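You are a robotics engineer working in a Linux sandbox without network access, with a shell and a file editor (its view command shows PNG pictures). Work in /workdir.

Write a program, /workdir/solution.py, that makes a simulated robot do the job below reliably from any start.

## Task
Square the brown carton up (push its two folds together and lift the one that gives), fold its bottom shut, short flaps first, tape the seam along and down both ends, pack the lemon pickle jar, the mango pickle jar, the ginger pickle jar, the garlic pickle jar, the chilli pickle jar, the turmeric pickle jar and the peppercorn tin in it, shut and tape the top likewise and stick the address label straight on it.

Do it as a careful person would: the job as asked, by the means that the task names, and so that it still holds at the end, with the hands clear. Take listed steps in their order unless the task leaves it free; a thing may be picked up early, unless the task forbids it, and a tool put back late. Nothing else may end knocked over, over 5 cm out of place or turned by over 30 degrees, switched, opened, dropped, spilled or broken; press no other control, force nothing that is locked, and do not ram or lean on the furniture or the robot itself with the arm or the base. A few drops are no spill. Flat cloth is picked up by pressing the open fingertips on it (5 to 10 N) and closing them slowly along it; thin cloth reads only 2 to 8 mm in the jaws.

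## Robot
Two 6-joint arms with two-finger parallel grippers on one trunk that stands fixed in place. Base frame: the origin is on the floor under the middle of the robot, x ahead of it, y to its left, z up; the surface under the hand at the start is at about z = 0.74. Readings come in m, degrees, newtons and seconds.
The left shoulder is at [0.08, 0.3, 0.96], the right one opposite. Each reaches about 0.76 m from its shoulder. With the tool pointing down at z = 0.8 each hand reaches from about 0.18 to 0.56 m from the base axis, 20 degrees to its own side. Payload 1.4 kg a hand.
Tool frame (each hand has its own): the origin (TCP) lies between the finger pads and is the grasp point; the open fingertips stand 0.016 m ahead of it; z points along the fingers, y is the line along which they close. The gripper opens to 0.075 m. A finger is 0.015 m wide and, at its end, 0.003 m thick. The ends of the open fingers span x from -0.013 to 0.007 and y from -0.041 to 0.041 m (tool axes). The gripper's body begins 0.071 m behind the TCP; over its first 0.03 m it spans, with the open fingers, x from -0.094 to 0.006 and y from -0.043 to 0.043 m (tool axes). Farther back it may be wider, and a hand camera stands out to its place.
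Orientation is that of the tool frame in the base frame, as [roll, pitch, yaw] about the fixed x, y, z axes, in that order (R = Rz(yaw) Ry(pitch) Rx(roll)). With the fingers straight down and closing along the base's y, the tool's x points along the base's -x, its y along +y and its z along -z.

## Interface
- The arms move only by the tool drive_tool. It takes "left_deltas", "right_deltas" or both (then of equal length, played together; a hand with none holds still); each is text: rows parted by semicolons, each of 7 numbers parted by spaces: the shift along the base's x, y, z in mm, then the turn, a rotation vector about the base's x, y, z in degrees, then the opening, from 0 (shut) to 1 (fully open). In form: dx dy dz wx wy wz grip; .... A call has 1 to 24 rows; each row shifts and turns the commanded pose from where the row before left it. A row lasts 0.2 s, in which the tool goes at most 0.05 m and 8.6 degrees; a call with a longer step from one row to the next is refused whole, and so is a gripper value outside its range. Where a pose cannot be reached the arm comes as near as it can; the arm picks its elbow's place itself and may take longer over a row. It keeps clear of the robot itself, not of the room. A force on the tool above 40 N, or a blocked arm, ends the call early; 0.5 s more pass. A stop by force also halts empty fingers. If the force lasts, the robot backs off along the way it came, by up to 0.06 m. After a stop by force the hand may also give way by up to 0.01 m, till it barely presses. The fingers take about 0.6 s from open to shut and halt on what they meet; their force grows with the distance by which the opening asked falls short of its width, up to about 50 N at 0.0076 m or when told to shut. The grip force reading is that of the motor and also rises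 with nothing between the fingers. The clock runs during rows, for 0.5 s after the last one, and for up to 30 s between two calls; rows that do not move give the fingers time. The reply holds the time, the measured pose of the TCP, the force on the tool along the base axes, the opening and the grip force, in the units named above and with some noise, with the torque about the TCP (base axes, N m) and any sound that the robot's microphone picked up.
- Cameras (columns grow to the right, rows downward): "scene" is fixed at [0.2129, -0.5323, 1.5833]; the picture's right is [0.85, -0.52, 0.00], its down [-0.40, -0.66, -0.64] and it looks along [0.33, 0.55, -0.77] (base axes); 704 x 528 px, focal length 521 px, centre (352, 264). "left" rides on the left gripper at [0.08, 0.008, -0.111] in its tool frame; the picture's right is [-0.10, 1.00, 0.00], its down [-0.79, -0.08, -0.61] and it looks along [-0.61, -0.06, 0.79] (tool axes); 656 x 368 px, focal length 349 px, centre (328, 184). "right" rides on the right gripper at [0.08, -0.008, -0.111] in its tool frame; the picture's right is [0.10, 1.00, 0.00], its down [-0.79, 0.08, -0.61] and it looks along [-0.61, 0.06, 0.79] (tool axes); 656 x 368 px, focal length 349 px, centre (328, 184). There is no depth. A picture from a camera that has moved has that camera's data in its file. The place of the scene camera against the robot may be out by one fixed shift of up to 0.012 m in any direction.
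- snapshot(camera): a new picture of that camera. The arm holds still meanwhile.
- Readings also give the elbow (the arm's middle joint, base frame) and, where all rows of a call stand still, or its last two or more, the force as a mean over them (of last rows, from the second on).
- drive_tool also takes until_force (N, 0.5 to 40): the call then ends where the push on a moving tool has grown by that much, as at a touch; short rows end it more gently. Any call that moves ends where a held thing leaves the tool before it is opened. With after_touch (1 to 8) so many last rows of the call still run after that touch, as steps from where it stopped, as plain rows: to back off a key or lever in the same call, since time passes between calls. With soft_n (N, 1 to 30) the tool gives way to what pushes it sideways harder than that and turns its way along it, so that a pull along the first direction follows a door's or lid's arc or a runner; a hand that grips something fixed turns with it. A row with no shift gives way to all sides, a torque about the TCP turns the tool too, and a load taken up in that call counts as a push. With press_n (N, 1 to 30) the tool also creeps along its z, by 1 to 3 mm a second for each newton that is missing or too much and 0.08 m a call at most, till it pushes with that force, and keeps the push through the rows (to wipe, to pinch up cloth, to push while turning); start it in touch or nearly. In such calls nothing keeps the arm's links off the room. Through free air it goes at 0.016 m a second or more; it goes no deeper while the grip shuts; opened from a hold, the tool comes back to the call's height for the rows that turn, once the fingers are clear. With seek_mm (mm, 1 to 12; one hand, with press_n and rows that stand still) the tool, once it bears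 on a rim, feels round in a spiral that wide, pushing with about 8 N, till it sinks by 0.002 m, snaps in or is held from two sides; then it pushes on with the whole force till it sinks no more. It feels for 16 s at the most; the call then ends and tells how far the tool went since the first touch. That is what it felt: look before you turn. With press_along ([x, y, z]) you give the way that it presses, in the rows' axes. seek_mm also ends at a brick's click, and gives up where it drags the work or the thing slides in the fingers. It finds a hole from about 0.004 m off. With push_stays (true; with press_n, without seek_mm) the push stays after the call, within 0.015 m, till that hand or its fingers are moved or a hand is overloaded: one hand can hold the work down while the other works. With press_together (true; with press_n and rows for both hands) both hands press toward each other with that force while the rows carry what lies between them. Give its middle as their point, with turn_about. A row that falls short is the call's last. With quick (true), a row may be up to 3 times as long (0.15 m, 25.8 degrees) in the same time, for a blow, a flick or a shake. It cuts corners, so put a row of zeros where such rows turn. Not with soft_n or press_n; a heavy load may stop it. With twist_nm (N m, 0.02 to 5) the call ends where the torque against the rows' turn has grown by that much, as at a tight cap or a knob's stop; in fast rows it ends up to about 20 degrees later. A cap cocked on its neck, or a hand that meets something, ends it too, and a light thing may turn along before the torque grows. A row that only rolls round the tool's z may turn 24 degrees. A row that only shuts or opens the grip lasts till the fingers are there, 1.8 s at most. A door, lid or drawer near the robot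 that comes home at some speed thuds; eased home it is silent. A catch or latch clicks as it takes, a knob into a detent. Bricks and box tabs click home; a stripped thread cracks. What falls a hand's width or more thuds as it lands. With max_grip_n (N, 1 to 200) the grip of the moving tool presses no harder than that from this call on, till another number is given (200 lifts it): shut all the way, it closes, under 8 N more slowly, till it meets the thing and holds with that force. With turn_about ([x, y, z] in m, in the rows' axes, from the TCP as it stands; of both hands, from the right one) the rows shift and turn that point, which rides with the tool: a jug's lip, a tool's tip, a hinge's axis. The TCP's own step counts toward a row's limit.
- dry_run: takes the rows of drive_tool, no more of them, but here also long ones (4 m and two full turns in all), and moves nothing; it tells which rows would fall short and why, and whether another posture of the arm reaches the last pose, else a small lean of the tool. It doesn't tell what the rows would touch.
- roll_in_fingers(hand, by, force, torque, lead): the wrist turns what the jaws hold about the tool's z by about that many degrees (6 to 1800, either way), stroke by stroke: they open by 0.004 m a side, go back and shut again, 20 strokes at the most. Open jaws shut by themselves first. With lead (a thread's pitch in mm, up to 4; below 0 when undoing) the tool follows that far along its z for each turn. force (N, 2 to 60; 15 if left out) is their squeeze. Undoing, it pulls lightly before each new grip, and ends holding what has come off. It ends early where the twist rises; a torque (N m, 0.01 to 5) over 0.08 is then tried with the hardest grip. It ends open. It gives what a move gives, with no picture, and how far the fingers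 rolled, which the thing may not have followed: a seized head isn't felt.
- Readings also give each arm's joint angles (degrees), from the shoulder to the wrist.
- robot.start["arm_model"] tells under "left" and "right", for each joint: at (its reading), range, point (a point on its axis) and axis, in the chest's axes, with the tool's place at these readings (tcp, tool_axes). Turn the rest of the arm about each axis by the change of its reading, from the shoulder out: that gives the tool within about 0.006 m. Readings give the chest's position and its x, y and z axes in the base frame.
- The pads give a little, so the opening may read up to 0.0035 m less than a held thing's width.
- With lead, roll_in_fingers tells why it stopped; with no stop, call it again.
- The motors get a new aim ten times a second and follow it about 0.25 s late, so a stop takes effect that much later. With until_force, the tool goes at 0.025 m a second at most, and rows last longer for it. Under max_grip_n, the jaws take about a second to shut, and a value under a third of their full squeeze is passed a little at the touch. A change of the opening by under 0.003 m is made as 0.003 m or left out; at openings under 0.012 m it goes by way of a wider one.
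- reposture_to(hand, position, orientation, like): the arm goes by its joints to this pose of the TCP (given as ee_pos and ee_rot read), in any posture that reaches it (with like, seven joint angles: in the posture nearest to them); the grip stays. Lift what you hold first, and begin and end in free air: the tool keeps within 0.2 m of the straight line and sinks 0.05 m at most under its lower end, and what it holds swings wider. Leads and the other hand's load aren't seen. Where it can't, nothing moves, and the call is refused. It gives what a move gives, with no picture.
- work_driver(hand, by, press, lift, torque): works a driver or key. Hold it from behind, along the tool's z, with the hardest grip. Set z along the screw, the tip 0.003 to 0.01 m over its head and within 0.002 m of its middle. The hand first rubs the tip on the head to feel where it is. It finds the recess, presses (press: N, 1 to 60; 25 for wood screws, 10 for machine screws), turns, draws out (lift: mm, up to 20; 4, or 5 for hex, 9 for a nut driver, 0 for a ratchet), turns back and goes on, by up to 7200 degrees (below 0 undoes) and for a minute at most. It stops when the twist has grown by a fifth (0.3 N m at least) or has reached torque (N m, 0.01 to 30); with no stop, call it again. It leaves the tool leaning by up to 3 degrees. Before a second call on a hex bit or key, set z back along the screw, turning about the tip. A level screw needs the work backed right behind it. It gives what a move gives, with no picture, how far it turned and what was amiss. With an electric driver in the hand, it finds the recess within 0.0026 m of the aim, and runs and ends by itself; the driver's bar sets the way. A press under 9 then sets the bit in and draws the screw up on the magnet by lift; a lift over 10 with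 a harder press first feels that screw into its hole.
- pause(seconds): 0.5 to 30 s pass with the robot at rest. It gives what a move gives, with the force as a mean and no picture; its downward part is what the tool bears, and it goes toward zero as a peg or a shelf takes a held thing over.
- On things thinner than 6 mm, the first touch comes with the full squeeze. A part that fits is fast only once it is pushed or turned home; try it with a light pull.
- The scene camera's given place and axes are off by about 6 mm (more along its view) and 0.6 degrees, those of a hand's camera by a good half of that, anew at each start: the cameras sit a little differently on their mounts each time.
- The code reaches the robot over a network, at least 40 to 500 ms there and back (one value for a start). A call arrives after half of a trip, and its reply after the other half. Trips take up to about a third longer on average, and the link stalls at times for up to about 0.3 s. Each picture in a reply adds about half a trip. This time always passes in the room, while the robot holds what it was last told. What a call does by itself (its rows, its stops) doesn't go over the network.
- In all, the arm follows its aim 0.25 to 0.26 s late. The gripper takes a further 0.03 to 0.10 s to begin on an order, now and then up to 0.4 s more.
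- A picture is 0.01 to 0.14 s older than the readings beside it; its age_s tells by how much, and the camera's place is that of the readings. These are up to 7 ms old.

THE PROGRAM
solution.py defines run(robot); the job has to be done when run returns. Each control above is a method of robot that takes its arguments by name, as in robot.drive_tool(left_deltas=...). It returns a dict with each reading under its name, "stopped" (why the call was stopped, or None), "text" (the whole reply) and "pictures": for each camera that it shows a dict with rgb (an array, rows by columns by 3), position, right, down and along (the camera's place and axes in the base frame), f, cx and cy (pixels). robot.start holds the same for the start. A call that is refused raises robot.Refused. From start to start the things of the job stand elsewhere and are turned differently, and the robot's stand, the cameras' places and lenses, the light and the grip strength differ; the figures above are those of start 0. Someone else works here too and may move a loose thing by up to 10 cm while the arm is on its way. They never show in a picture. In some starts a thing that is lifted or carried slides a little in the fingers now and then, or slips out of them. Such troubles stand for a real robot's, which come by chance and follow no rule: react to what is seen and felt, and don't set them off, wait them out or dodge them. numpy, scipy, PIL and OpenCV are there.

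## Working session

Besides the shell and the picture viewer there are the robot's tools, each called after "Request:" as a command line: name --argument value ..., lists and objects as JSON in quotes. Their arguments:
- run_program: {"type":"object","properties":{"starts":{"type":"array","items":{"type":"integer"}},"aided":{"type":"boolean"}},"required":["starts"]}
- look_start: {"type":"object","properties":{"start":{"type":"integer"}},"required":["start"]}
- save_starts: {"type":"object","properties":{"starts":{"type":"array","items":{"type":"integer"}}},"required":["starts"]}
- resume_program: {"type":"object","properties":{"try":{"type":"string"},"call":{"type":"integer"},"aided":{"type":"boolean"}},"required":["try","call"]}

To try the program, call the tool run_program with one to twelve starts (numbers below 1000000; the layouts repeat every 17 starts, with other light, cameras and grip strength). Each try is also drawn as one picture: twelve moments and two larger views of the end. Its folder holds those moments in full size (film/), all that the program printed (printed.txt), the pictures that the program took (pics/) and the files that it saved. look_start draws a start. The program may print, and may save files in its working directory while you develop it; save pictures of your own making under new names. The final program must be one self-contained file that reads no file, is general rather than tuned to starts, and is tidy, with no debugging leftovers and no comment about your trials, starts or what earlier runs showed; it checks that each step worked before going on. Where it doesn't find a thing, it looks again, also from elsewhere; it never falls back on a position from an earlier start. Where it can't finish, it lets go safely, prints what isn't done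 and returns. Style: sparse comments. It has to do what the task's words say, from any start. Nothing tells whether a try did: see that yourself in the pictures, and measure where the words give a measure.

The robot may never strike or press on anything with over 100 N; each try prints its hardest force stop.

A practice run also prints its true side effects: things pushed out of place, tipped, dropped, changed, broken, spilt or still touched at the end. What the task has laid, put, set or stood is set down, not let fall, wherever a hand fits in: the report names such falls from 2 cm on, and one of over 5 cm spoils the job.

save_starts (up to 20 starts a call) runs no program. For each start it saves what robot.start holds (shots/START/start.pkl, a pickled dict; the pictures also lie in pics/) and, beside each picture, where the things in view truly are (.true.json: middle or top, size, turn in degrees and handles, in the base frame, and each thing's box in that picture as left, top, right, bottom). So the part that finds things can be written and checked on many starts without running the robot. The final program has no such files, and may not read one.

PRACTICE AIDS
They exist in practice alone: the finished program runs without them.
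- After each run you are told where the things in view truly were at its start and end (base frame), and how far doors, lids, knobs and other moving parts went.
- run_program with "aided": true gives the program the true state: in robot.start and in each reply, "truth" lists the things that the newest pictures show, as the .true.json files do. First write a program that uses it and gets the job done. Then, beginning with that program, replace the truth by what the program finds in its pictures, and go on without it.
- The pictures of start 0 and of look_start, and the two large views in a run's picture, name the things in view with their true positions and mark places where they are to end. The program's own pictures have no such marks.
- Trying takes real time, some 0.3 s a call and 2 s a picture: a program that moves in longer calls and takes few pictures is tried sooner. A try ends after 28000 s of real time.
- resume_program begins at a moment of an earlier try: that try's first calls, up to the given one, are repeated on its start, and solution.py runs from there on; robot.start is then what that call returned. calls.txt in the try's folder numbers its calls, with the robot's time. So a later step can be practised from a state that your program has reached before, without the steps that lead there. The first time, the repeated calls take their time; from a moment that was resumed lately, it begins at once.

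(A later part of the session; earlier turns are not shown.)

```bash
cd /workdir; cat dev/eyes.py
```

```text
from sight import *
from box import *
from gun import *
from jars import *

TIN = 'peppercorn tin'
GOODS = ['lemon pickle jar', 'mango pickle jar', 'ginger pickle jar', 'garlic pickle jar', 'chilli pickle jar', 'turmeric pickle jar', TIN]
TOPS = dict({name: TABLE + 0.07 for name in GOODS}, **{TIN: TABLE + 0.052, 'reel': TABLE + 0.056})
LID_R = 0.0226
# Hue, strength and purity of the coloured lids, as `lid_name` measures them.
LID_COLOURS = {GOODS[0]: (64, 0.2, 1.1), GOODS[1]: (133, -0.9, 0.7), GOODS[2]: (18, -1.1, 0.48), GOODS[4]: (1, 0.1, 1.15), GOODS[5]: (15.5, 0.25, 1.05)}
# Tool positions and `hand_axes` from which the two cameras see the whole table with the wrists turned many ways.
SURVEY = {L: [((0.35, 0.15, 1.05), (15, 30, -60)), ((0.45, 0.2, 0.95), (-90, 45, 180)), ((0.35, 0.15, 1.1), (-60, 45, -75)),
              ((0.3, 0.1, 1.05), (15, 45, 165)), ((0.4, 0.35, 1.0), (60, 15, 105))],
          R: [((0.4, 0.0, 0.95), (105, 30, 150)), ((0.3, -0.15, 1.05), (15, 30, 75)), ((0.4, -0.35, 0.95), (45, 45, 150)),
              ((0.5, -0.3, 1.05), (-30, 30, -60)), ((0.5, -0.35, 1.0), (-60, 30, -165))]}
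WATCH = {L: Pose((0.25, 0.3, 1.1), hand_axes(0, 45, 45)), R: Pose((0.4, -0.4, 1.1), hand_axes(30, 45, -45))}


def lid_name(radius, colour, grey):
    """Tells the goods apart by the lid's colour against the table's; a sheen leaves the hue of linear light as it is."""
    light = np.exp(2.2 * (colour - grey))
    chroma = light[:2] - light[1:]
    purity = np.linalg.norm(colour[:2] - colour[1:])
    if purity < 0.13:
        return GOODS[3] if min((colour.mean() - grey + 0.05) / 0.2, 0.6) + (radius - 0.0216) / 0.001 > 0 else TIN
    features = vec(bearing(chroma), math.log(np.linalg.norm(chroma)), purity)
    miss = {name: np.linalg.norm((features - own) / (5, 0.6, 0.3)) for name, own in LID_COLOURS.items()}
    name = min(miss, key=miss.get)
    return name if miss[name] < 3.6 else None


def lids(view, area=(0.15, 0.8, -0.2, 0.58), rise=0.0):
    """The lids in a picture, as (name, pixel)."""
    grey = view.table_colour()
    grey = 5.0 if grey is None else grey.mean()
    found = [(lid_name(radius, colour, grey), share, middle) for share, middle, radius, colour in discs(view, TOPS[GOODS[0]] + rise, LID_R, area)]
    return [(name, view.project(middle)) for name, share, middle in found if name and (name != TIN or share > 0.9)] + tins(view, area, rise)


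def tins(view, area, rise):
    """The tin's lid mirrors the room, so it is found by the blue wall under it."""
    count, _, sizes, middles = cv2.connectedComponentsWithStats(((view.red + view.yellow < -0.4) * (view.usable > 0.99)).astype(np.uint8))
    for k in sorted(range(1, count), key=lambda k: -sizes[k, cv2.CC_STAT_AREA])[:4]:
        wall = view.on_plane(middles[k], TOPS[TIN] + rise - 0.03)
        if sizes[k, cv2.CC_STAT_AREA] > 20 and area[0] < wall[0] < area[1] and area[2] < wall[1] < area[3]:
            top = lid_near(view, TIN, wall + 0.03 * Z + 0.016 * unit((wall - view.pose.p) * vec(1, 1, 0)))
            if top is not None:
                return [(TIN, view.project(top))]
    return []


def lid_near(view, name, top):
    """The middle of a lid that a close picture shows about where it is expected."""
    radius = 0.0205 if name == TIN else LID_R
    rims = [rim_of(view, top + d, radius) for d in [0 * X] + [0.009 * heading(a) for a in range(0, 360, 60)]]
    rims = [rim for rim in rims if rim[0] > 0.5 and 0.88 < rim[2] / radius < 1.12]
    return max(rims, key=lambda rim: rim[0])[1] if rims else None


def reels(view, area=(0.3, 0.7, -0.62, -0.15)):
    """The red middle of the tape gun's reel, where a picture shows it."""
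    return [('reel', view.project(middle)) for _, middle, _, colour in discs(view, TOPS['reel'], REEL_R, area, 0.45)
            if colour[0] - colour[1] > 0.55 and colour[1] - colour[2] < 0.3]


def left_edge(views):
    """Where the table ends, at the dark gap before the side wall."""
    grid, falls, count = plane(0.3, 0.6, 0.4, 0.64, TABLE, 0.002), 0, 30
    for view in views:
        uv = view.project(grid)
        light, usable = sample(view.log, uv).mean(2), sample(view.usable, uv) > 0.99
        both = usable[:, :-4] & usable[:, 4:]
        falls, count = falls + (np.clip(light[:, :-4] - light[:, 4:], -0.1, 0.1) * both).sum(0), count + both.sum(0)
    return grid[0, 2 + np.argmax(falls / count), 1]


def arm_error(hand, v):
    """An arm's error from that of its joints and of its tool's place in the middle of its reach."""
    q = ik(hand, Pose((0.35, 0.2 * SIDE[hand], 0.9), down()), AS_READ)[0]
    return np.r_[v[:6], v[6:9] + fk(hand, q, AS_READ).p - fk(hand, q, np.r_[v[:6], 0, 0, 0, 0]).p, 1]


def calibrate(views):
    """Finds the errors of both arms and all cameras, the lids and the flat carton so that all pictures agree."""
    sightings = [(view, name, uv) for view in views for name, uv in lids(view) + reels(view)]
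    names = sorted({name for _, name, _ in sightings})
    places = []
    for name in names:
        points = np.array([view.on_plane(uv, TOPS[name]) for view, other, uv in sightings if other == name])
        places += list(points[np.minimum(np.linalg.norm(points[:, None] - points, axis=2), 0.06).sum(1).argmin(), :2])
    arm = np.r_[0.45, 0.5, 0.7, 2, 1.5, 2.7, [0.003] * 3, [0.0015] * 3, [0.005] * 3]
    spread = np.r_[arm, arm, [0.012] * 3, [0.008] * 3, 0.3, 0.3, 100, [0.3] * len(places)]
    start = np.r_[np.zeros(36), 0.42, 0.02, 95, places]

    def apply(v):
        errors = {L: arm_error(L, v), R: arm_error(R, v[15:])}
        lenses = {L: v[9:15], R: v[24:30], 'scene': v[30:36]}
        for view in views:
            view.correct(errors.get(view.name), lenses[view.name])
        return errors, lenses, {name: vec(*v[39 + 2 * k:41 + 2 * k], TOPS[name]) for k, name in enumerate(names)}

    def flat(v):
        return Carton(LYING, v, [2]).quads

    def misfit(scaled, matches, soft):
        v = start + scaled * spread
        spots = apply(v)[2]
        quads = flat(v[36:39])
        misses = np.concatenate([view.project(spots[name]) - uv for view, name, uv in sightings] + [0.45 * match(quads) for match in matches])
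        return np.r_[misses / (1 + (misses / soft) ** 2) ** 0.4, scaled]

    scaled = np.zeros(len(start))
    for reach, soft in ((0, 30), (0, 5), (12, 3), (5, 2)):
        v = start + scaled * spread
        apply(v)
        if reach == 12:
            v[36:39] = cover(views, 'tan', flat, [v[36:39]], (0.03, 0.03, 10), (1, 1, 300), 4)[1]
        matches = [outline_match(view, flat(v[36:39]), reach) for view in views] if reach else []
        scaled = least_squares(misfit, (v - start) / spread, args=(matches, soft), method='lm', ftol=1e-3, max_nfev=600).x
    errors, lenses, spots = apply(start + scaled * spread)
    misses = [(name, np.linalg.norm(view.project(spots[name]) - uv)) for view, name, uv in sightings]
    return errors, lenses, {name: spots[name] for name, miss in misses if miss < 4}, (start + scaled * spread)[36:39]


class Eyes(Rig):
    """What stands where on the table, as the three cameras show it."""

    def __init__(self, robot):
        super().__init__(robot)
        self.jars, self.packed, self.guesses, self.given_way = {}, [], [], collections.Counter()
        self.carton = self.gun = self.label = None
        self.fixtures = [(Pose((0.5, 0, TABLE)), vec(0.4, 1, 0.1)), board(0.6), beyond(0.45 * Y, Y)]

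    def furniture(self):
        blocks = self.fixtures + (self.carton.blocks if self.carton else [])
        return blocks + ([gun_block(self.gun)] if self.gun else []) + ([label_block(self.label)] if self.label else [])

    def obstacles(self):
        return self.furniture() + [jar_block(top) for top in self.jars.values()]

    def shoot(self, name):
        view = View(name, self.call('snapshot', camera=name)['pictures'][name], self.q.get(name), self.joints.get(name))
        if name in self.q:
            view.hide_fingers(self.width[name])
        return view

    def hide_arms(self, view):
        for hand in {L, R} - {view.name}:
            view.hide(self.body(hand, self.pose[hand]))
        return view

    def look(self, name):
        view = self.shoot(name)
        view.correct(ERROR.get(name), self.lenses[name])
        view.balance(self.casts[name])
        return self.hide_arms(view)

    def look_round(self, hand):
        """Views of a hand's half of the table from one place after another."""
        for point, axes in SURVEY[hand][::-1]:
            self.travel({OTHER[hand]: WATCH[OTHER[hand]], hand: Pose(vec(*point) + 0.03 * Z, hand_axes(*axes))})
            yield [self.look(hand), self.look('scene')]

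    def survey(self):
        views = []
        for hand in (L, R):
            self.place(hand, self.pose[hand])
        for pair in zip(SURVEY[L][::-1], SURVEY[R]):
            self.travel({h: Pose(point, hand_axes(*axes)) for h, (point, axes) in zip((L, R), pair)}, grip={L: 0, R: 0}, rest=1)
            views += [self.hide_arms(self.shoot(h)) for h in (L, R)]
        views.append(self.hide_arms(self.shoot('scene')))
        self.casts = {}
        for name in (L, R, 'scene'):
            colours = [view.table_colour() for view in views if view.name == name]
            self.casts[name] = np.median([c for c in colours if c is not None] or [np.full(3, 5.0)], 0)
        for view in views:
            view.balance(self.casts[view.name])
        errors, self.lenses, spots, place = calibrate(views)
        self.recalibrate(errors)
        self.jars = {name: spots[name] for name in GOODS if name in spots}
        self.carton = Carton(LYING, place, [2])
        if not self.fit_carton(views, [self.carton]):
            raise Trouble('the flat carton is not to be seen')
        self.edge = left_edge(views)
        self.find_gun(views)
        self.find_label(views)
        for name in GOODS:
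            if name not in self.jars:
                self.find_jar(name)
        self.fence()

    def fence(self):
        """Bounds the board, the side wall and the things beyond the tape gun by what was seen before them."""
        tops = list(self.jars.values())
        front = max([0.62] + [x + 0.04 for x, y, _ in tops if y < 0.2])
        left = min([0.24] + [y - 0.07 for x, y, _ in tops if y >= 0.2 and x + 0.04 > front])
        self.fixtures = [board(front, left), beyond((self.edge + 0.012) * Y, Y),
                         (Pose((0.5, self.gun.p[1] - 0.45, TABLE)), vec(0.4, 0.3, 0.16))]

    def note_lids(self, view, lost=None):
        """Returns the goods that a view shows on the table, and takes note of any that has been moved."""
        seen, strays = {}, {}
        for name, uv in lids(view)[::-1]:
            same = [other for other, top in self.jars.items() if np.linalg.norm(view.on_plane(uv, top[2]) - top) < 0.018]
            if same:
                seen[same[0]] = view.on_plane(uv, TOPS[same[0]])
            elif name not in self.packed:
                strays[name] = view.on_plane(uv, TOPS[name])
        for name, top in strays.items():
            if name not in seen and (name == lost or np.linalg.norm(top - self.jars.get(name, top)) < 0.125):
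                self.jars[name] = seen[name] = top
        return seen

    def find_jar(self, name):
        for views in self.look_round(L):
            if any(name in self.note_lids(view, name) for view in views):
                return
        raise Trouble('the %s is not to be seen' % name)

    def find_gun(self, views, guess=None):
        for views in itertools.chain([views], self.look_round(R)):
            starts = [(*view.on_plane(uv, TOPS['reel'])[:2], yaw) for view in views for _, uv in reels(view) for yaw in range(-180, 180, 15)]
            starts += [(*(guess @ REEL)[:2], bearing(guess.r[:, 0]))] if guess else []
            if starts:
                _, v, share = cover(views, 'crimson', lambda v: gun_solids(gun_by_reel(*v)), starts, (0.008, 0.008, 4), (0.05, 0.05, 30), 1 + len(views) // 4)
                self.report('gun', v, share)
                if share > 0.7:
                    self.gun = gun_by_reel(*v)
                    return
        raise Trouble('the tape gun is not to be seen')

    def seat_of_gun(self):
        """The right tool's pose in the frame of the gun that it holds."""
        def solids(v):
            return held_solids(self.pose[R] @ handle_grip(*v, X, 0.003).inv())

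        starts = [(along, 20) for along in np.arange(-0.05, 0.07, 0.01)]
        along, slant = cover([self.look(R)], 'warm', solids, starts, (0.004, 3), (0.05, 20), 1)[1]
        self.report('seat', along, slant)
        return handle_grip(along + 0.008, slant, X, 0.008)

    def find_label(self, views):
        known = [(*self.label.p[:2], bearing(self.label.r[:, 0]))] if self.label else []
        grid = list(itertools.product(np.arange(0.58, 0.88, 0.025), np.arange(-0.52, -0.16, 0.025), (-25, 0, 25)))
        for views in itertools.chain([views], self.look_round(R)):
            views = [view for view in views if view.name != L]
            for view in views:
                view.hide(moved(self.gun, GUN_BALLS))
            v = known.pop() if known else cover(views, 'dark', feeder_solids, grid, (0.02, 0.02, 15), (1, 1, 300), 6, holes=1)[1]
            _, v, share = cover(views, 'dark', feeder_solids, [v], (0.005, 0.005, 4), (1, 1, 300), holes=1)
            self.report('label', v, share)
            if share > 0.67 and v[0] > 0.57 and abs(v[2]) < 45:
                self.label = level(v[0], v[1], LABEL_Z, v[2])
                return
        raise Trouble('the address label is not to be seen')

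    def label_on_carton(self):
        """The label's frame on the shut carton, or None if the top is bare."""
        def label(v):
            return self.carton.moved(v[:3]).frame @ level(v[3], v[4], 0.002, v[5])

        def solids(v):
            return [*self.carton.moved(v[:3]).quads, label(v) @ LABEL]

        self.travel(WATCH, grip={L: 0, R: 0}, rest=1)
        views = [self.look(name) for name in (L, R, 'scene')]
        _, place, bare = cover(views, 'tan', lambda v: self.carton.moved(v).quads, [self.carton.place], (0.01, 0.01, 5), (0.02, 0.02, 15))
        starts = [(*place, x, y, 0) for x in (-0.03, 0, 0.03) for y in (0, 0.034)]
        _, v, share = cover(views, 'tan', solids, starts, [0.006, 0.006, 3] * 2, [0.02, 0.02, 15] * 2, holes=1)
        self.report('stuck', v, bare, share)
        if share > bare + 0.04:
            return label(v)

    def fit_carton(self, views, guesses):
        """Takes over whichever guess at the carton can be brought to agree with the views best."""
        for view in views:
            view.hide([(*(top - Z * low), 0.028) for top in self.jars.values() for low in (0.012, 0.045)])
            view.hide(moved(self.gun, GUN_BALLS) if self.gun else [])
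        fits = []
        for guess in guesses:
            def model(v):
                return Carton(guess.stance, v[:3], v[3:]).quads

            v, flaps = np.r_[guess.place, guess.angles], len(guess.angles)
            v = cover(views, 'tan', model, [v], [0.02, 0.02, 10] + [0] * flaps, [0.02, 0.02, 15] + [1] * flaps, 4)[1]
            fits.append((*cover(views, 'tan', model, [v], [0.006, 0.006, 3] + [24] * flaps, [0.02, 0.02, 15] + [1] * flaps), guess.stance))
        _, v, share, stance = max(fits, key=lambda fit: fit[0])
        self.report('carton', v, share, stance)
        if share > 0.85:
            self.carton = Carton(stance, v[:3], v[3:])
            self.guesses = [self.carton]
        return share > 0.85

    def watch(self, *guesses):
        """Steps back and sees how the carton stands now; the guesses say what the last move may have made of it."""
        self.guesses += guesses
        self.travel(WATCH, grip={L: 0, R: 0}, rest=1)
        views = [self.look(name) for name in (L, R, 'scene')]
        if self.fit_carton(views, self.guesses):
            return views
        for more in self.look_round(R):
            if self.fit_carton(views + more, [guess.moved(guess.place + 0.06 * heading(a)) for guess in self.guesses for a in (0, 90, 180, 270)]):
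                return views
        raise Trouble('the carton does not stand as it should')

    def report(self, *what):
        pass
```

```bash
cd /workdir; cat dev/sight.py dev/jars.py dev/motion.py
```

```text
from motion import *
from shape import *
from scipy import ndimage


def sample(image, uv):
    uv = np.asarray(uv, np.float32)
    if not uv.size:
        return np.zeros(uv.shape[:-1] + image.shape[2:], image.dtype)
    flat = uv.reshape(-1, uv.shape[-2], 2)
    return cv2.remap(image, flat[..., 0], flat[..., 1], cv2.INTER_LINEAR).reshape(uv.shape[:-1] + image.shape[2:])


def plane(x0, x1, y0, y1, z, step):
    xs, ys = np.meshgrid(np.arange(x0, x1, step), np.arange(y0, y1, step), indexing='ij')
    return np.stack([xs, ys, np.full(xs.shape, z)], -1)


def ramp(value, low, high):
    return np.clip((value - low) / (high - low), 0, 1)


class View:
    """A picture, the place it was taken from, and which of its pixels the arms leave free."""

    def __init__(self, name, shot, read=None, joints=None):
        self.name, self.q, self.f, self.centre = name, joints, shot['f'], vec(shot['cx'], shot['cy']) - 0.5
        axes = Rotation.from_matrix(np.column_stack([shot['right'], shot['down'], shot['along']])).as_matrix()
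        self.pose = self.given = Pose(shot['position'], axes)
        self.log = np.log(cv2.GaussianBlur(shot['rgb'].astype(np.float32), (0, 0), 0.8) + 12)
        self.usable = np.ones(self.log.shape[:2], np.float32)
        if joints is not None:
            self.mount = camera_mount(name)
            self.foot = self.given @ (fk(name, read, AS_READ) @ self.mount).inv()

    def correct(self, arm, lens):
        """Puts the camera where it truly was, given the errors of its arm and of its own seat."""
        pose = self.given if self.q is None else self.foot @ fk(self.name, self.q, arm) @ self.mount
        self.pose = pose @ Pose(lens[:3], rexp(lens[3:]))

    def project(self, points, pose=None):
        pose = pose or self.pose
        c = (np.asarray(points, float) - pose.p) @ pose.r
        return self.centre + self.f * c[..., :2] / np.maximum(c[..., 2:], 1e-3)

    def on_plane(self, uv, z):
        ray = self.pose.r @ np.r_[(uv - self.centre) / self.f, 1]
        return self.pose.p + ray * (z - self.pose.p[2]) / ray[2]

    def hide_fingers(self, opening):
        mask = np.zeros(self.usable.shape, np.uint8)
        profile = ((0.001, 0.008, 0.002), (0.015, 0.014, 0.004), (0.03, 0.023, 0.009), (0.045, 0.035, 0.017), (0.06, 0.052, 0.023), (0.08, 0.08, 0.026))
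        for side in (-1, 1):
            rings = [[(x, side * (opening / 2 + y), 0.018 - back) for x in (0.007, -reach) for y in (0, rib)] for back, reach, rib in profile]
            for a, b in zip(rings, rings[1:]):
                cv2.fillConvexPoly(mask, cv2.convexHull(self.project(a + b, self.mount).astype(np.int32)), 1)
        mask[int(0.84 * len(mask)):] = 1
        self.usable[cv2.dilate(mask, np.ones((9, 9), np.uint8)) > 0] = 0

    def hide(self, balls):
        for ball in balls:
            way = (ball[:3] - self.pose.p) @ self.pose.r
            if way[2] > 0.5 * np.linalg.norm(way) > ball[3]:
                size = self.f * (ball[3] + 0.006) * np.linalg.norm(way) / way[2] ** 2
                cv2.circle(self.usable, tuple(int(v) for v in self.project(ball[:3])), int(size), 0, -1)

    def table_colour(self):
        uv = self.project(plane(0.28, 0.7, -0.5, 0.45, TABLE, 0.01))
        seen = sample(self.log, uv)[sample(self.usable, uv) > 0.99]
        grey = seen[(np.ptp(seen, axis=1) < 0.25) & (seen.mean(1) > 4.2)]
        return np.median(grey, 0) if len(grey) > 40 else None

    def balance(self, cast):
        self.log = self.log - (cast - cast.mean()).astype(np.float32)
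        self.red, self.yellow = self.log[..., 0] - self.log[..., 1], self.log[..., 1] - self.log[..., 2]
        self.tan = ramp(np.minimum(self.red, self.yellow), 0.07, 0.19)
        self.crimson = ramp(self.red - self.yellow, 0.1, 0.5)
        self.warm = np.maximum(self.tan, self.crimson)
        self.dark = ramp(float(cast.mean()) - self.log.max(2), 0.45, 0.85)


def discs(view, z, radius, area, least=0.5):
    """Level discs of one even colour: for each the share of its rim that is seen, its middle, radius and colour."""
    grid = plane(*area, z, radius / 14)
    uv = view.project(grid)
    flat, usable = sample(view.log, uv), (sample(view.usable, uv) > 0.99).astype(np.float32)
    gx, gy = (cv2.Sobel(flat, cv2.CV_32F, *d) / 8 for d in ((0, 1), (1, 0)))
    xx, xy, yy = (gx * gx).sum(2), (gx * gy).sum(2), (gy * gy).sum(2)
    ring, seen = np.zeros_like(usable), np.zeros_like(usable)
    for c, s, _ in (heading(a).tolist() for a in range(0, 180, 15)):
        across = np.maximum(xx * c * c + 2 * xy * c * s + yy * s * s, 0)
        edge = np.minimum(np.sqrt(across) - 0.5 * np.sqrt(np.maximum(xx + yy - across, 0)), 0.06) / 0.06
        edge = cv2.dilate(edge * usable, np.ones((3, 3)))
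        for reach in (-14, 14):
            back = np.float32([[1, 0, reach * s], [0, 1, reach * c]])
            ring += cv2.warpAffine(edge, back, usable.shape[::-1])
            seen += cv2.warpAffine(usable, back, usable.shape[::-1])
    core = cv2.getStructuringElement(cv2.MORPH_ELLIPSE, (21, 21)).astype(np.float32)
    rough = cv2.filter2D(np.minimum(np.sqrt(xx + yy), 0.1) * usable, -1, core) / (cv2.filter2D(usable, -1, core) + 1)
    score = cv2.GaussianBlur((ring / np.maximum(seen, 19) - 14 * rough) * usable, (0, 0), 1)
    found = [rim_of(view, point, radius) for point in grid[(score == ndimage.maximum_filter(score, 21)) & (score > 0.33)]]
    return sorted((disc for disc in found if disc[0] > least and 0.78 < disc[2] / radius < 1.2), key=lambda disc: -disc[0])


def rim_of(view, middle, radius):
    around = np.array([heading(a) for a in range(0, 360, 6)])
    radii = np.arange(0.6, 1.4, 0.02) * radius
    for _ in range(2):
        uv = view.project(middle + around[:, None] * radii[:, None])
        strip, usable = sample(view.log, uv), sample(view.usable, uv) > 0.99
        step = np.linalg.norm(ndimage.gaussian_filter1d(strip, 1.5, axis=1, order=1), axis=2) * usable
        peak = (step == ndimage.maximum_filter1d(step, 5, axis=1)) & (step > np.maximum(0.009, 0.2 * step.max(1, keepdims=True)))
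        peak[:, [0, -1]] = False
        good = peak.any(1) & usable[np.arange(len(around)), peak.argmax(1) + 1]
        if good.sum() < 20:
            return 0.0, middle, radius, None
        points, fit = (around * radii[peak.argmax(1), None])[good, :2], vec(0, 0, radius)
        for scale in np.r_[0.15, 0.1, 0.06, 0.04, [0.025] * 6] * radius:
            d = np.linalg.norm(points - fit[:2], axis=1)
            weight = 1 / (1 + ((d - fit[2]) / scale) ** 2)
            rows = np.vstack([np.column_stack([(points - fit[:2]) / d[:, None], np.ones(len(d))]) * weight[:, None], 0.3 * np.eye(3)])
            fit += np.linalg.lstsq(rows, np.r_[(d - fit[2]) * weight, 0, 0, 0.3 * (radius - fit[2])], rcond=None)[0]
        middle = middle + vec(*fit[:2], 0)
    pixel = np.linalg.norm(middle - view.pose.p) / view.f
    share = np.sum(np.abs(d - fit[2]) < max(0.035 * radius, 0.8 * pixel)) / len(around)
    return share, middle, fit[2], np.median(strip[good, :6].reshape(-1, 3), 0)


def silhouette(view, solids, shrink=1):
    """The pixels that convex pieces, each given by its corners, would cover."""
    mask = np.zeros((len(view.usable) // shrink, view.usable.shape[1] // shrink), np.uint8)
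    for corners in solids:
        if ((corners - view.pose.p) @ view.pose.r[:, 2]).min() > 0.01:
            uv = np.clip((view.project(corners) + 0.5) / shrink - 0.5, -3000, 3000)
            cv2.fillConvexPoly(mask, cv2.convexHull(np.round(uv * 16).astype(np.int32)), 1, cv2.LINE_8, 4)
    return mask


def outline_match(view, quads, reach):
    """Pairs the outline of flat pieces with the carton's edge in the picture; returns a function giving the misses in pixels."""
    mask, corners = silhouette(view, quads), view.project(quads)
    pieces, weights, normals = [], [], []
    for k, i in np.ndindex(len(quads), 4):
        along = corners[k, i - 1] - corners[k, i]
        normal = vec(along[1], -along[0]) / (np.linalg.norm(along) + 1e-9)
        for t in np.linspace(0, 1, 2 + int(np.linalg.norm(quads[k, i - 1] - quads[k, i]) / 0.015))[1:-1]:
            pieces.append(k)
            weights.append(np.eye(4)[i] * t + np.eye(4)[i - 1] * (1 - t))
            normals.append(normal * np.sign(normal @ (corners[k, i] - corners[k].mean(0))))
    pieces, weights, normals = np.array(pieces), np.array(weights), np.array(normals)
    uv = view.project(np.einsum('ni,nij->nj', weights, quads[pieces]))
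    offsets = np.arange(-reach - 5, reach + 5.1, 0.5)
    at = uv[:, None] + normals[:, None] * offsets[:, None]
    fall = -7.5 * ndimage.gaussian_filter1d(sample(view.tan, at), 3, axis=1, order=1)
    fall *= (ndimage.minimum_filter1d(sample(view.usable, at), 9, axis=1) > 0.99) & (np.abs(offsets) <= reach)
    best = np.arange(len(uv)), (fall * np.exp(-0.5 * (offsets / reach) ** 2)).argmax(1)
    keep = (fall[best] > 0.45) & (sample(mask, uv + 2 * normals) == 0)
    pieces, weights, normals, uv = pieces[keep], weights[keep], normals[keep], at[best][keep]
    return lambda moved: ((view.project(np.einsum('ni,nij->nj', weights, moved[pieces])) - uv) * normals).sum(1)


def cover(views, shade, model, starts, steps, spread, shrink=2, holes=0):
    """Moves a model till its pieces cover the most pixels of a shade and the fewest others; its last pieces may be holes.

    Returns its merit, its values, and the share of its pixels that agree."""
    images = []
    for view in views:
        size = (view.usable.shape[1] // shrink, len(view.usable) // shrink)
        images.append([cv2.resize(a, size, interpolation=cv2.INTER_AREA) for a in ((getattr(view, shade) - 0.5) * view.usable, view.usable)])

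    def masks(v):
        solids = model(v)
        for view in views:
            mask = silhouette(view, solids, shrink).astype(np.float32)
            yield mask - 2 * silhouette(view, solids[-holes:], shrink) if holes else mask

    def merit(v, start):
        doubt = 200 * np.sum(np.log1p(((v - start) / spread) ** 2 / 25))
        return sum(np.vdot(image, mask) for (image, _), mask in zip(images, masks(v))) * shrink ** 2 - doubt

    v = start = max(np.array(starts, float), key=lambda v: merit(v, v))
    best = merit(v, v)
    for scale in (1, 0.5, 0.25, 0.1, 0.04):
        for _ in range(12):
            before = v
            for step in np.diag(steps) * scale:
                for trial in (v + step, v - step):
                    value = merit(trial, start)
                    if value > best:
                        v, best = trial, value
                        break
            if v is before:
                break
            value = merit(2 * v - before, start)
            if value > best:
                v, best = 2 * v - before, value
    seen = sum(np.vdot(usable, np.abs(mask)) for (_, usable), mask in zip(images, masks(v))) * shrink ** 2
    return best, v, 0.5 + merit(v, v) / max(seen, 1000)
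from box import *

# Places in the carton (along, across), the lean of the hand, and the side to which its camera points.
SLOTS = [(-0.081, 0, 35, X), (0.081, 0, 0, X), (-0.045, 0.051, 0, Y), (-0.045, -0.051, 0, -Y),
         (0.045, 0.051, 0, Y), (0.045, -0.051, 0, -Y), (0.004, 0, 0, X)]
FLOOR = TABLE + 0.009
LEANS = (0, 14, 26, 36, 46, 54)


def jar_block(top):
    return Pose(top * vec(1, 1, 0.5) + Z * TABLE / 2), vec(0.022, 0.022, (top[2] - TABLE) / 2)


def jar_gap(balls, tops):
    """The least distance of balls from standing jars, each given by the middle of its lid."""
    if not len(tops):
        return 1.0
    d = balls[:, None, :3] - np.asarray(tops)
    return (np.hypot(np.maximum(np.hypot(d[..., 0], d[..., 1]) - 0.025, 0), np.maximum(d[..., 2], 0)) - balls[:, 3:]).min()


def jar_grip(hand, top, lean, deep, others, blocks):
    """The best way down to a standing jar at this lean: its merit (1 is roomy) and the poses to look from, pause at and grip in."""
    best = -1.0, None
    for yaw in range(-105, 106, 15) if lean == 0 else range(-45, 46, 15):
        toward = bearing(top - foot(hand)) + yaw
        pose = Pose(top - Z * (deep + 0.0001 * lean), down(toward, lean))
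        path = [Pose(pose.p + (0.035 + 0.0005 * lean) * Z - (0.01 + 0.001 * lean) * pose.r[:, 2], down(toward, 0.7 * lean)),
                pose.shifted(0.035 * Z - 0.01 * pose.r[:, 2]), pose]
        merit = min(min(ik(hand, p)[1] for p in path[1:]) / 10, 1) - 0.0005 * abs(yaw)
        if merit > max(best[0], 0.2):
            balls = np.vstack([all_balls(hand, p, 0.072) for p in path[1:]])
            room = min(jar_gap(balls, others), clearance(balls[:, :3], balls[:, 3], blocks + [TOP, TRUNK]))
            best = max(best, (min(merit, room / 0.016), path), key=lambda way: way[0])
    return best
from kin import *
from shape import *
import collections
import contextlib
import re
import itertools


class Trouble(Exception):
    pass


Row = collections.namedtuple('Row', 'aim sent lead grip')


def deltas(rows):
    steps = [(*(b.sent.p - a.sent.p) * 1000, *np.degrees(rlog(b.sent.r @ a.sent.r.T)), b.grip) for a, b in zip(rows, rows[1:])]
    return ';'.join(' '.join('%.4f' % value for value in step) for step in steps)


class Rig:
    """Both arms: readings, the commanded poses and motion along paths."""

    def __init__(self, robot):
        self.robot = robot
        self.reading, self.q, self.joints, self.width = {}, {}, {}, {}
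        self.read(robot.start)
        self.aim, self.sent = dict(self.reading), dict(self.reading)
        self.grip = {h: min(1.0, self.width[h] / 0.0745) for h in (L, R)}
        self.lead = {h: np.zeros(6) for h in (L, R)}
        self.held, self.astray, self.heard = {}, set(), ''

    def read(self, reply):
        for h in (L, R) if 'clock' in reply else ():
            self.reading[h] = Pose(reply[h + '_ee_pos'], Rotation.from_euler('xyz', reply[h + '_ee_rot'], degrees=True).as_matrix())
            self.q[h] = joints_from_reading(h, reply[h + '_joint angles'])
            self.joints[h] = np.clip(self.joints.get(h, self.q[h]), self.q[h] - BACKLASH, self.q[h] + BACKLASH)
            self.width[h] = reply[h + '_width']
        self.pose = {h: self.reading[h] @ fk(h, self.q[h], AS_READ).inv() @ fk(h, self.joints[h]) for h in (L, R)}

    def call(self, name, **args):
        reply = getattr(self.robot, name)(**args)
        self.read(reply)
        self.heard += str(reply.get('heard', ''))
        return reply

    def recalibrate(self, errors):
        ERROR.update(errors)
        self.aim = {h: fk(h, ik(h, self.sent[h], AS_READ)[0] - self.lead[h]) for h in (L, R)}
        self.read({})

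    def tip(self, hand):
        return self.pose[hand] @ TIP

    def rows(self, hand, path):
        """For each (pose, grip) of a path the command, which leads each joint by its friction."""
        rows = [Row(self.aim[hand], self.sent[hand], self.lead[hand], self.grip[hand])]
        before = ik(hand, self.aim[hand])[0]
        for pose, grip in path:
            q, margin = ik(hand, pose)
            if margin < -5:
                raise Trouble('the %s hand cannot reach %s' % (hand, np.round(pose.p, 2)))
            q = np.clip(q, Q_LOW, Q_HIGH)
            lead = np.clip(rows[-1].lead + 1.5 * (q - before), -friction(q), friction(q))
            last, to, before = rows[-1].sent, fk(hand, q + lead, AS_READ), q
            rows.append(Row(pose, last.toward(to, 1 / max(1, np.linalg.norm(to.p - last.p) / 0.0495, angle_between(to.r, last.r) / 8.5)), lead, grip))
        return rows

    def play(self, paths, rest=0, **options):
        """Plays lists of (pose, grip), one entry a row."""
        n, done = max(len(path) for path in paths.values()) + rest, 0
        while done < n:
            rows = {h: self.rows(h, [path[min(i, len(path) - 1)] for i in range(done, min(done + 24, n))]) for h, path in paths.items()}
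            reply = self.call('drive_tool', **options, **{h + '_deltas': deltas(rows[h]) for h in rows})
            short = re.findall(r'(left|right) hand out of reach.*?row (\d+):.*?short by ([\d.]+) m and ([\d.]+) deg', reply['text'])
            count = int(short[0][1]) if short else min(24, n - done)
            far = [h for h, _, metres, degrees in short if float(metres) > 0.02 or float(degrees) > 12]
            for h in rows:
                end = Row(self.pose[h], self.reading[h], np.zeros(6), rows[h][1].grip) if reply['stopped'] or h in far else rows[h][count]
                self.aim[h], self.sent[h], self.lead[h], self.grip[h] = end
            self.astray |= {h for h, *_ in short}
            if reply['stopped'] or far:
                raise Trouble(reply['stopped'] or 'a hand falls short of its aim')
            done += count

    def place(self, hand, pose):
        """Goes to a pose given outright, which also brings the commanded pose back in step."""
        q = ik(hand, pose)[0]
        to = fk(hand, q, AS_READ)
        self.call('reposture_to', hand=hand, position=to.p.tolist(), like=[float(v) for v in reading_from_joints(hand, q)],
                  orientation=Rotation.from_matrix(to.r).as_euler('xyz', degrees=True).tolist())
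        self.aim[hand], self.sent[hand], self.lead[hand] = pose, to, np.zeros(6)
        self.astray.discard(hand)

    def go(self, targets, speed=0.2, turn=38.0, grip=None, rest=0):
        """Straight moves through each hand's list of poses, in step with one another."""
        targets = {h: [eased(h, p, 4) for p in ([t] if isinstance(t, Pose) else t)] for h, t in targets.items()}
        paths, at = {h: [] for h in targets}, self.aim
        for k in range(max(len(t) for t in targets.values())):
            to = {h: t[min(k, len(t) - 1)] for h, t in targets.items()}
            seconds = max(max(np.linalg.norm(to[h].p - at[h].p) / speed, angle_between(to[h].r, at[h].r) / turn) for h in to)
            n = max(1, math.ceil(seconds / 0.2 - 1e-6))
            for h in to:
                paths[h] += [(at[h].toward(to[h], (i + 1) / n), (grip or {}).get(h, self.grip[h])) for i in range(n)]
            at = to
        self.play(paths, rest)

    def swing(self, targets, grip=None, rest=0, speed=0.22):
        """Moves through each hand's list of poses with the joints turning evenly."""
        paths = {}
        for h, poses in targets.items():
            q, paths[h] = ik(h, self.aim[h])[0], []
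            for pose in [poses] if isinstance(poses, Pose) else poses:
                to = ik(h, eased(h, pose, 4))[0]
                fine = [fk(h, q + (to - q) * t) for t in np.linspace(0, 1, 13)]
                seconds = 12 * max(max(np.linalg.norm(a.p - b.p) / speed, angle_between(a.r, b.r) / 40.0) for a, b in zip(fine, fine[1:]))
                n = max(1, math.ceil(seconds / 0.2), math.ceil(np.abs(to - q).max() / 12))
                paths[h] += [(fk(h, q + (to - q) * (i + 1) / n), (grip or {}).get(h, self.grip[h])) for i in range(n)]
                q = to
        self.play(paths, rest)

    def body(self, hand, pose=None):
        pose = pose or self.aim[hand]
        return np.vstack([moved(pose, self.held.get(hand, NO_BALLS)), all_balls(hand, pose, 0.075 * self.grip[hand])])

    def travel(self, targets, grip=None, rest=0):
        """Takes the hands to these poses by clear ways, together where they cannot meet."""
        targets = {h: eased(h, goal, 4) for h, goal in targets.items()}
        for h in self.astray & set(targets):
            with contextlib.suppress(self.robot.Refused):
                self.place(h, eased(h, self.aim[h], 4))
        while targets:
            paths, swept = {}, {h: self.body(h) for h in (L, R)}
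            for h, goal in targets.items():
                opening = 0.075 * max(self.grip[h], (grip or {}).get(h, 0))
                path = route(h, self.aim[h], goal, self.obstacles(), swept[OTHER[h]], opening, self.held.get(h, NO_BALLS))
                if path:
                    paths[h], qs = path, [ik(h, pose)[0] for pose in [self.aim[h]] + path]
                    swept[h] = np.vstack([self.body(h, fk(h, a + (b - a) * t))[-26:] for a, b in zip(qs, qs[1:]) for t in np.linspace(0, 1, 4)])
            if not paths:
                raise Trouble('there is no clear way for the %s hand' % ' or the '.join(targets))
            self.swing(paths, grip, rest)
            targets = {h: goal for h, goal in targets.items() if h not in paths}

    def jaws(self, hand, grip, force=200):
        self.play({hand: [(self.aim[hand], grip)]}, max_grip_n=force)

    def settle(self, hand, pose, tries=2, speed=0.1):
        """Goes to the pose and makes up for what the soft joints leave; returns the offset that this took."""
        bias = np.zeros(3)
        for k in range(tries + 1):
            self.go({hand: pose.shifted(bias)}, speed=speed)
            miss = pose.p - self.pose[hand].p
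            if k == tries or np.linalg.norm(miss) < 0.002:
                return bias
            bias = bias + 0.85 * miss
```

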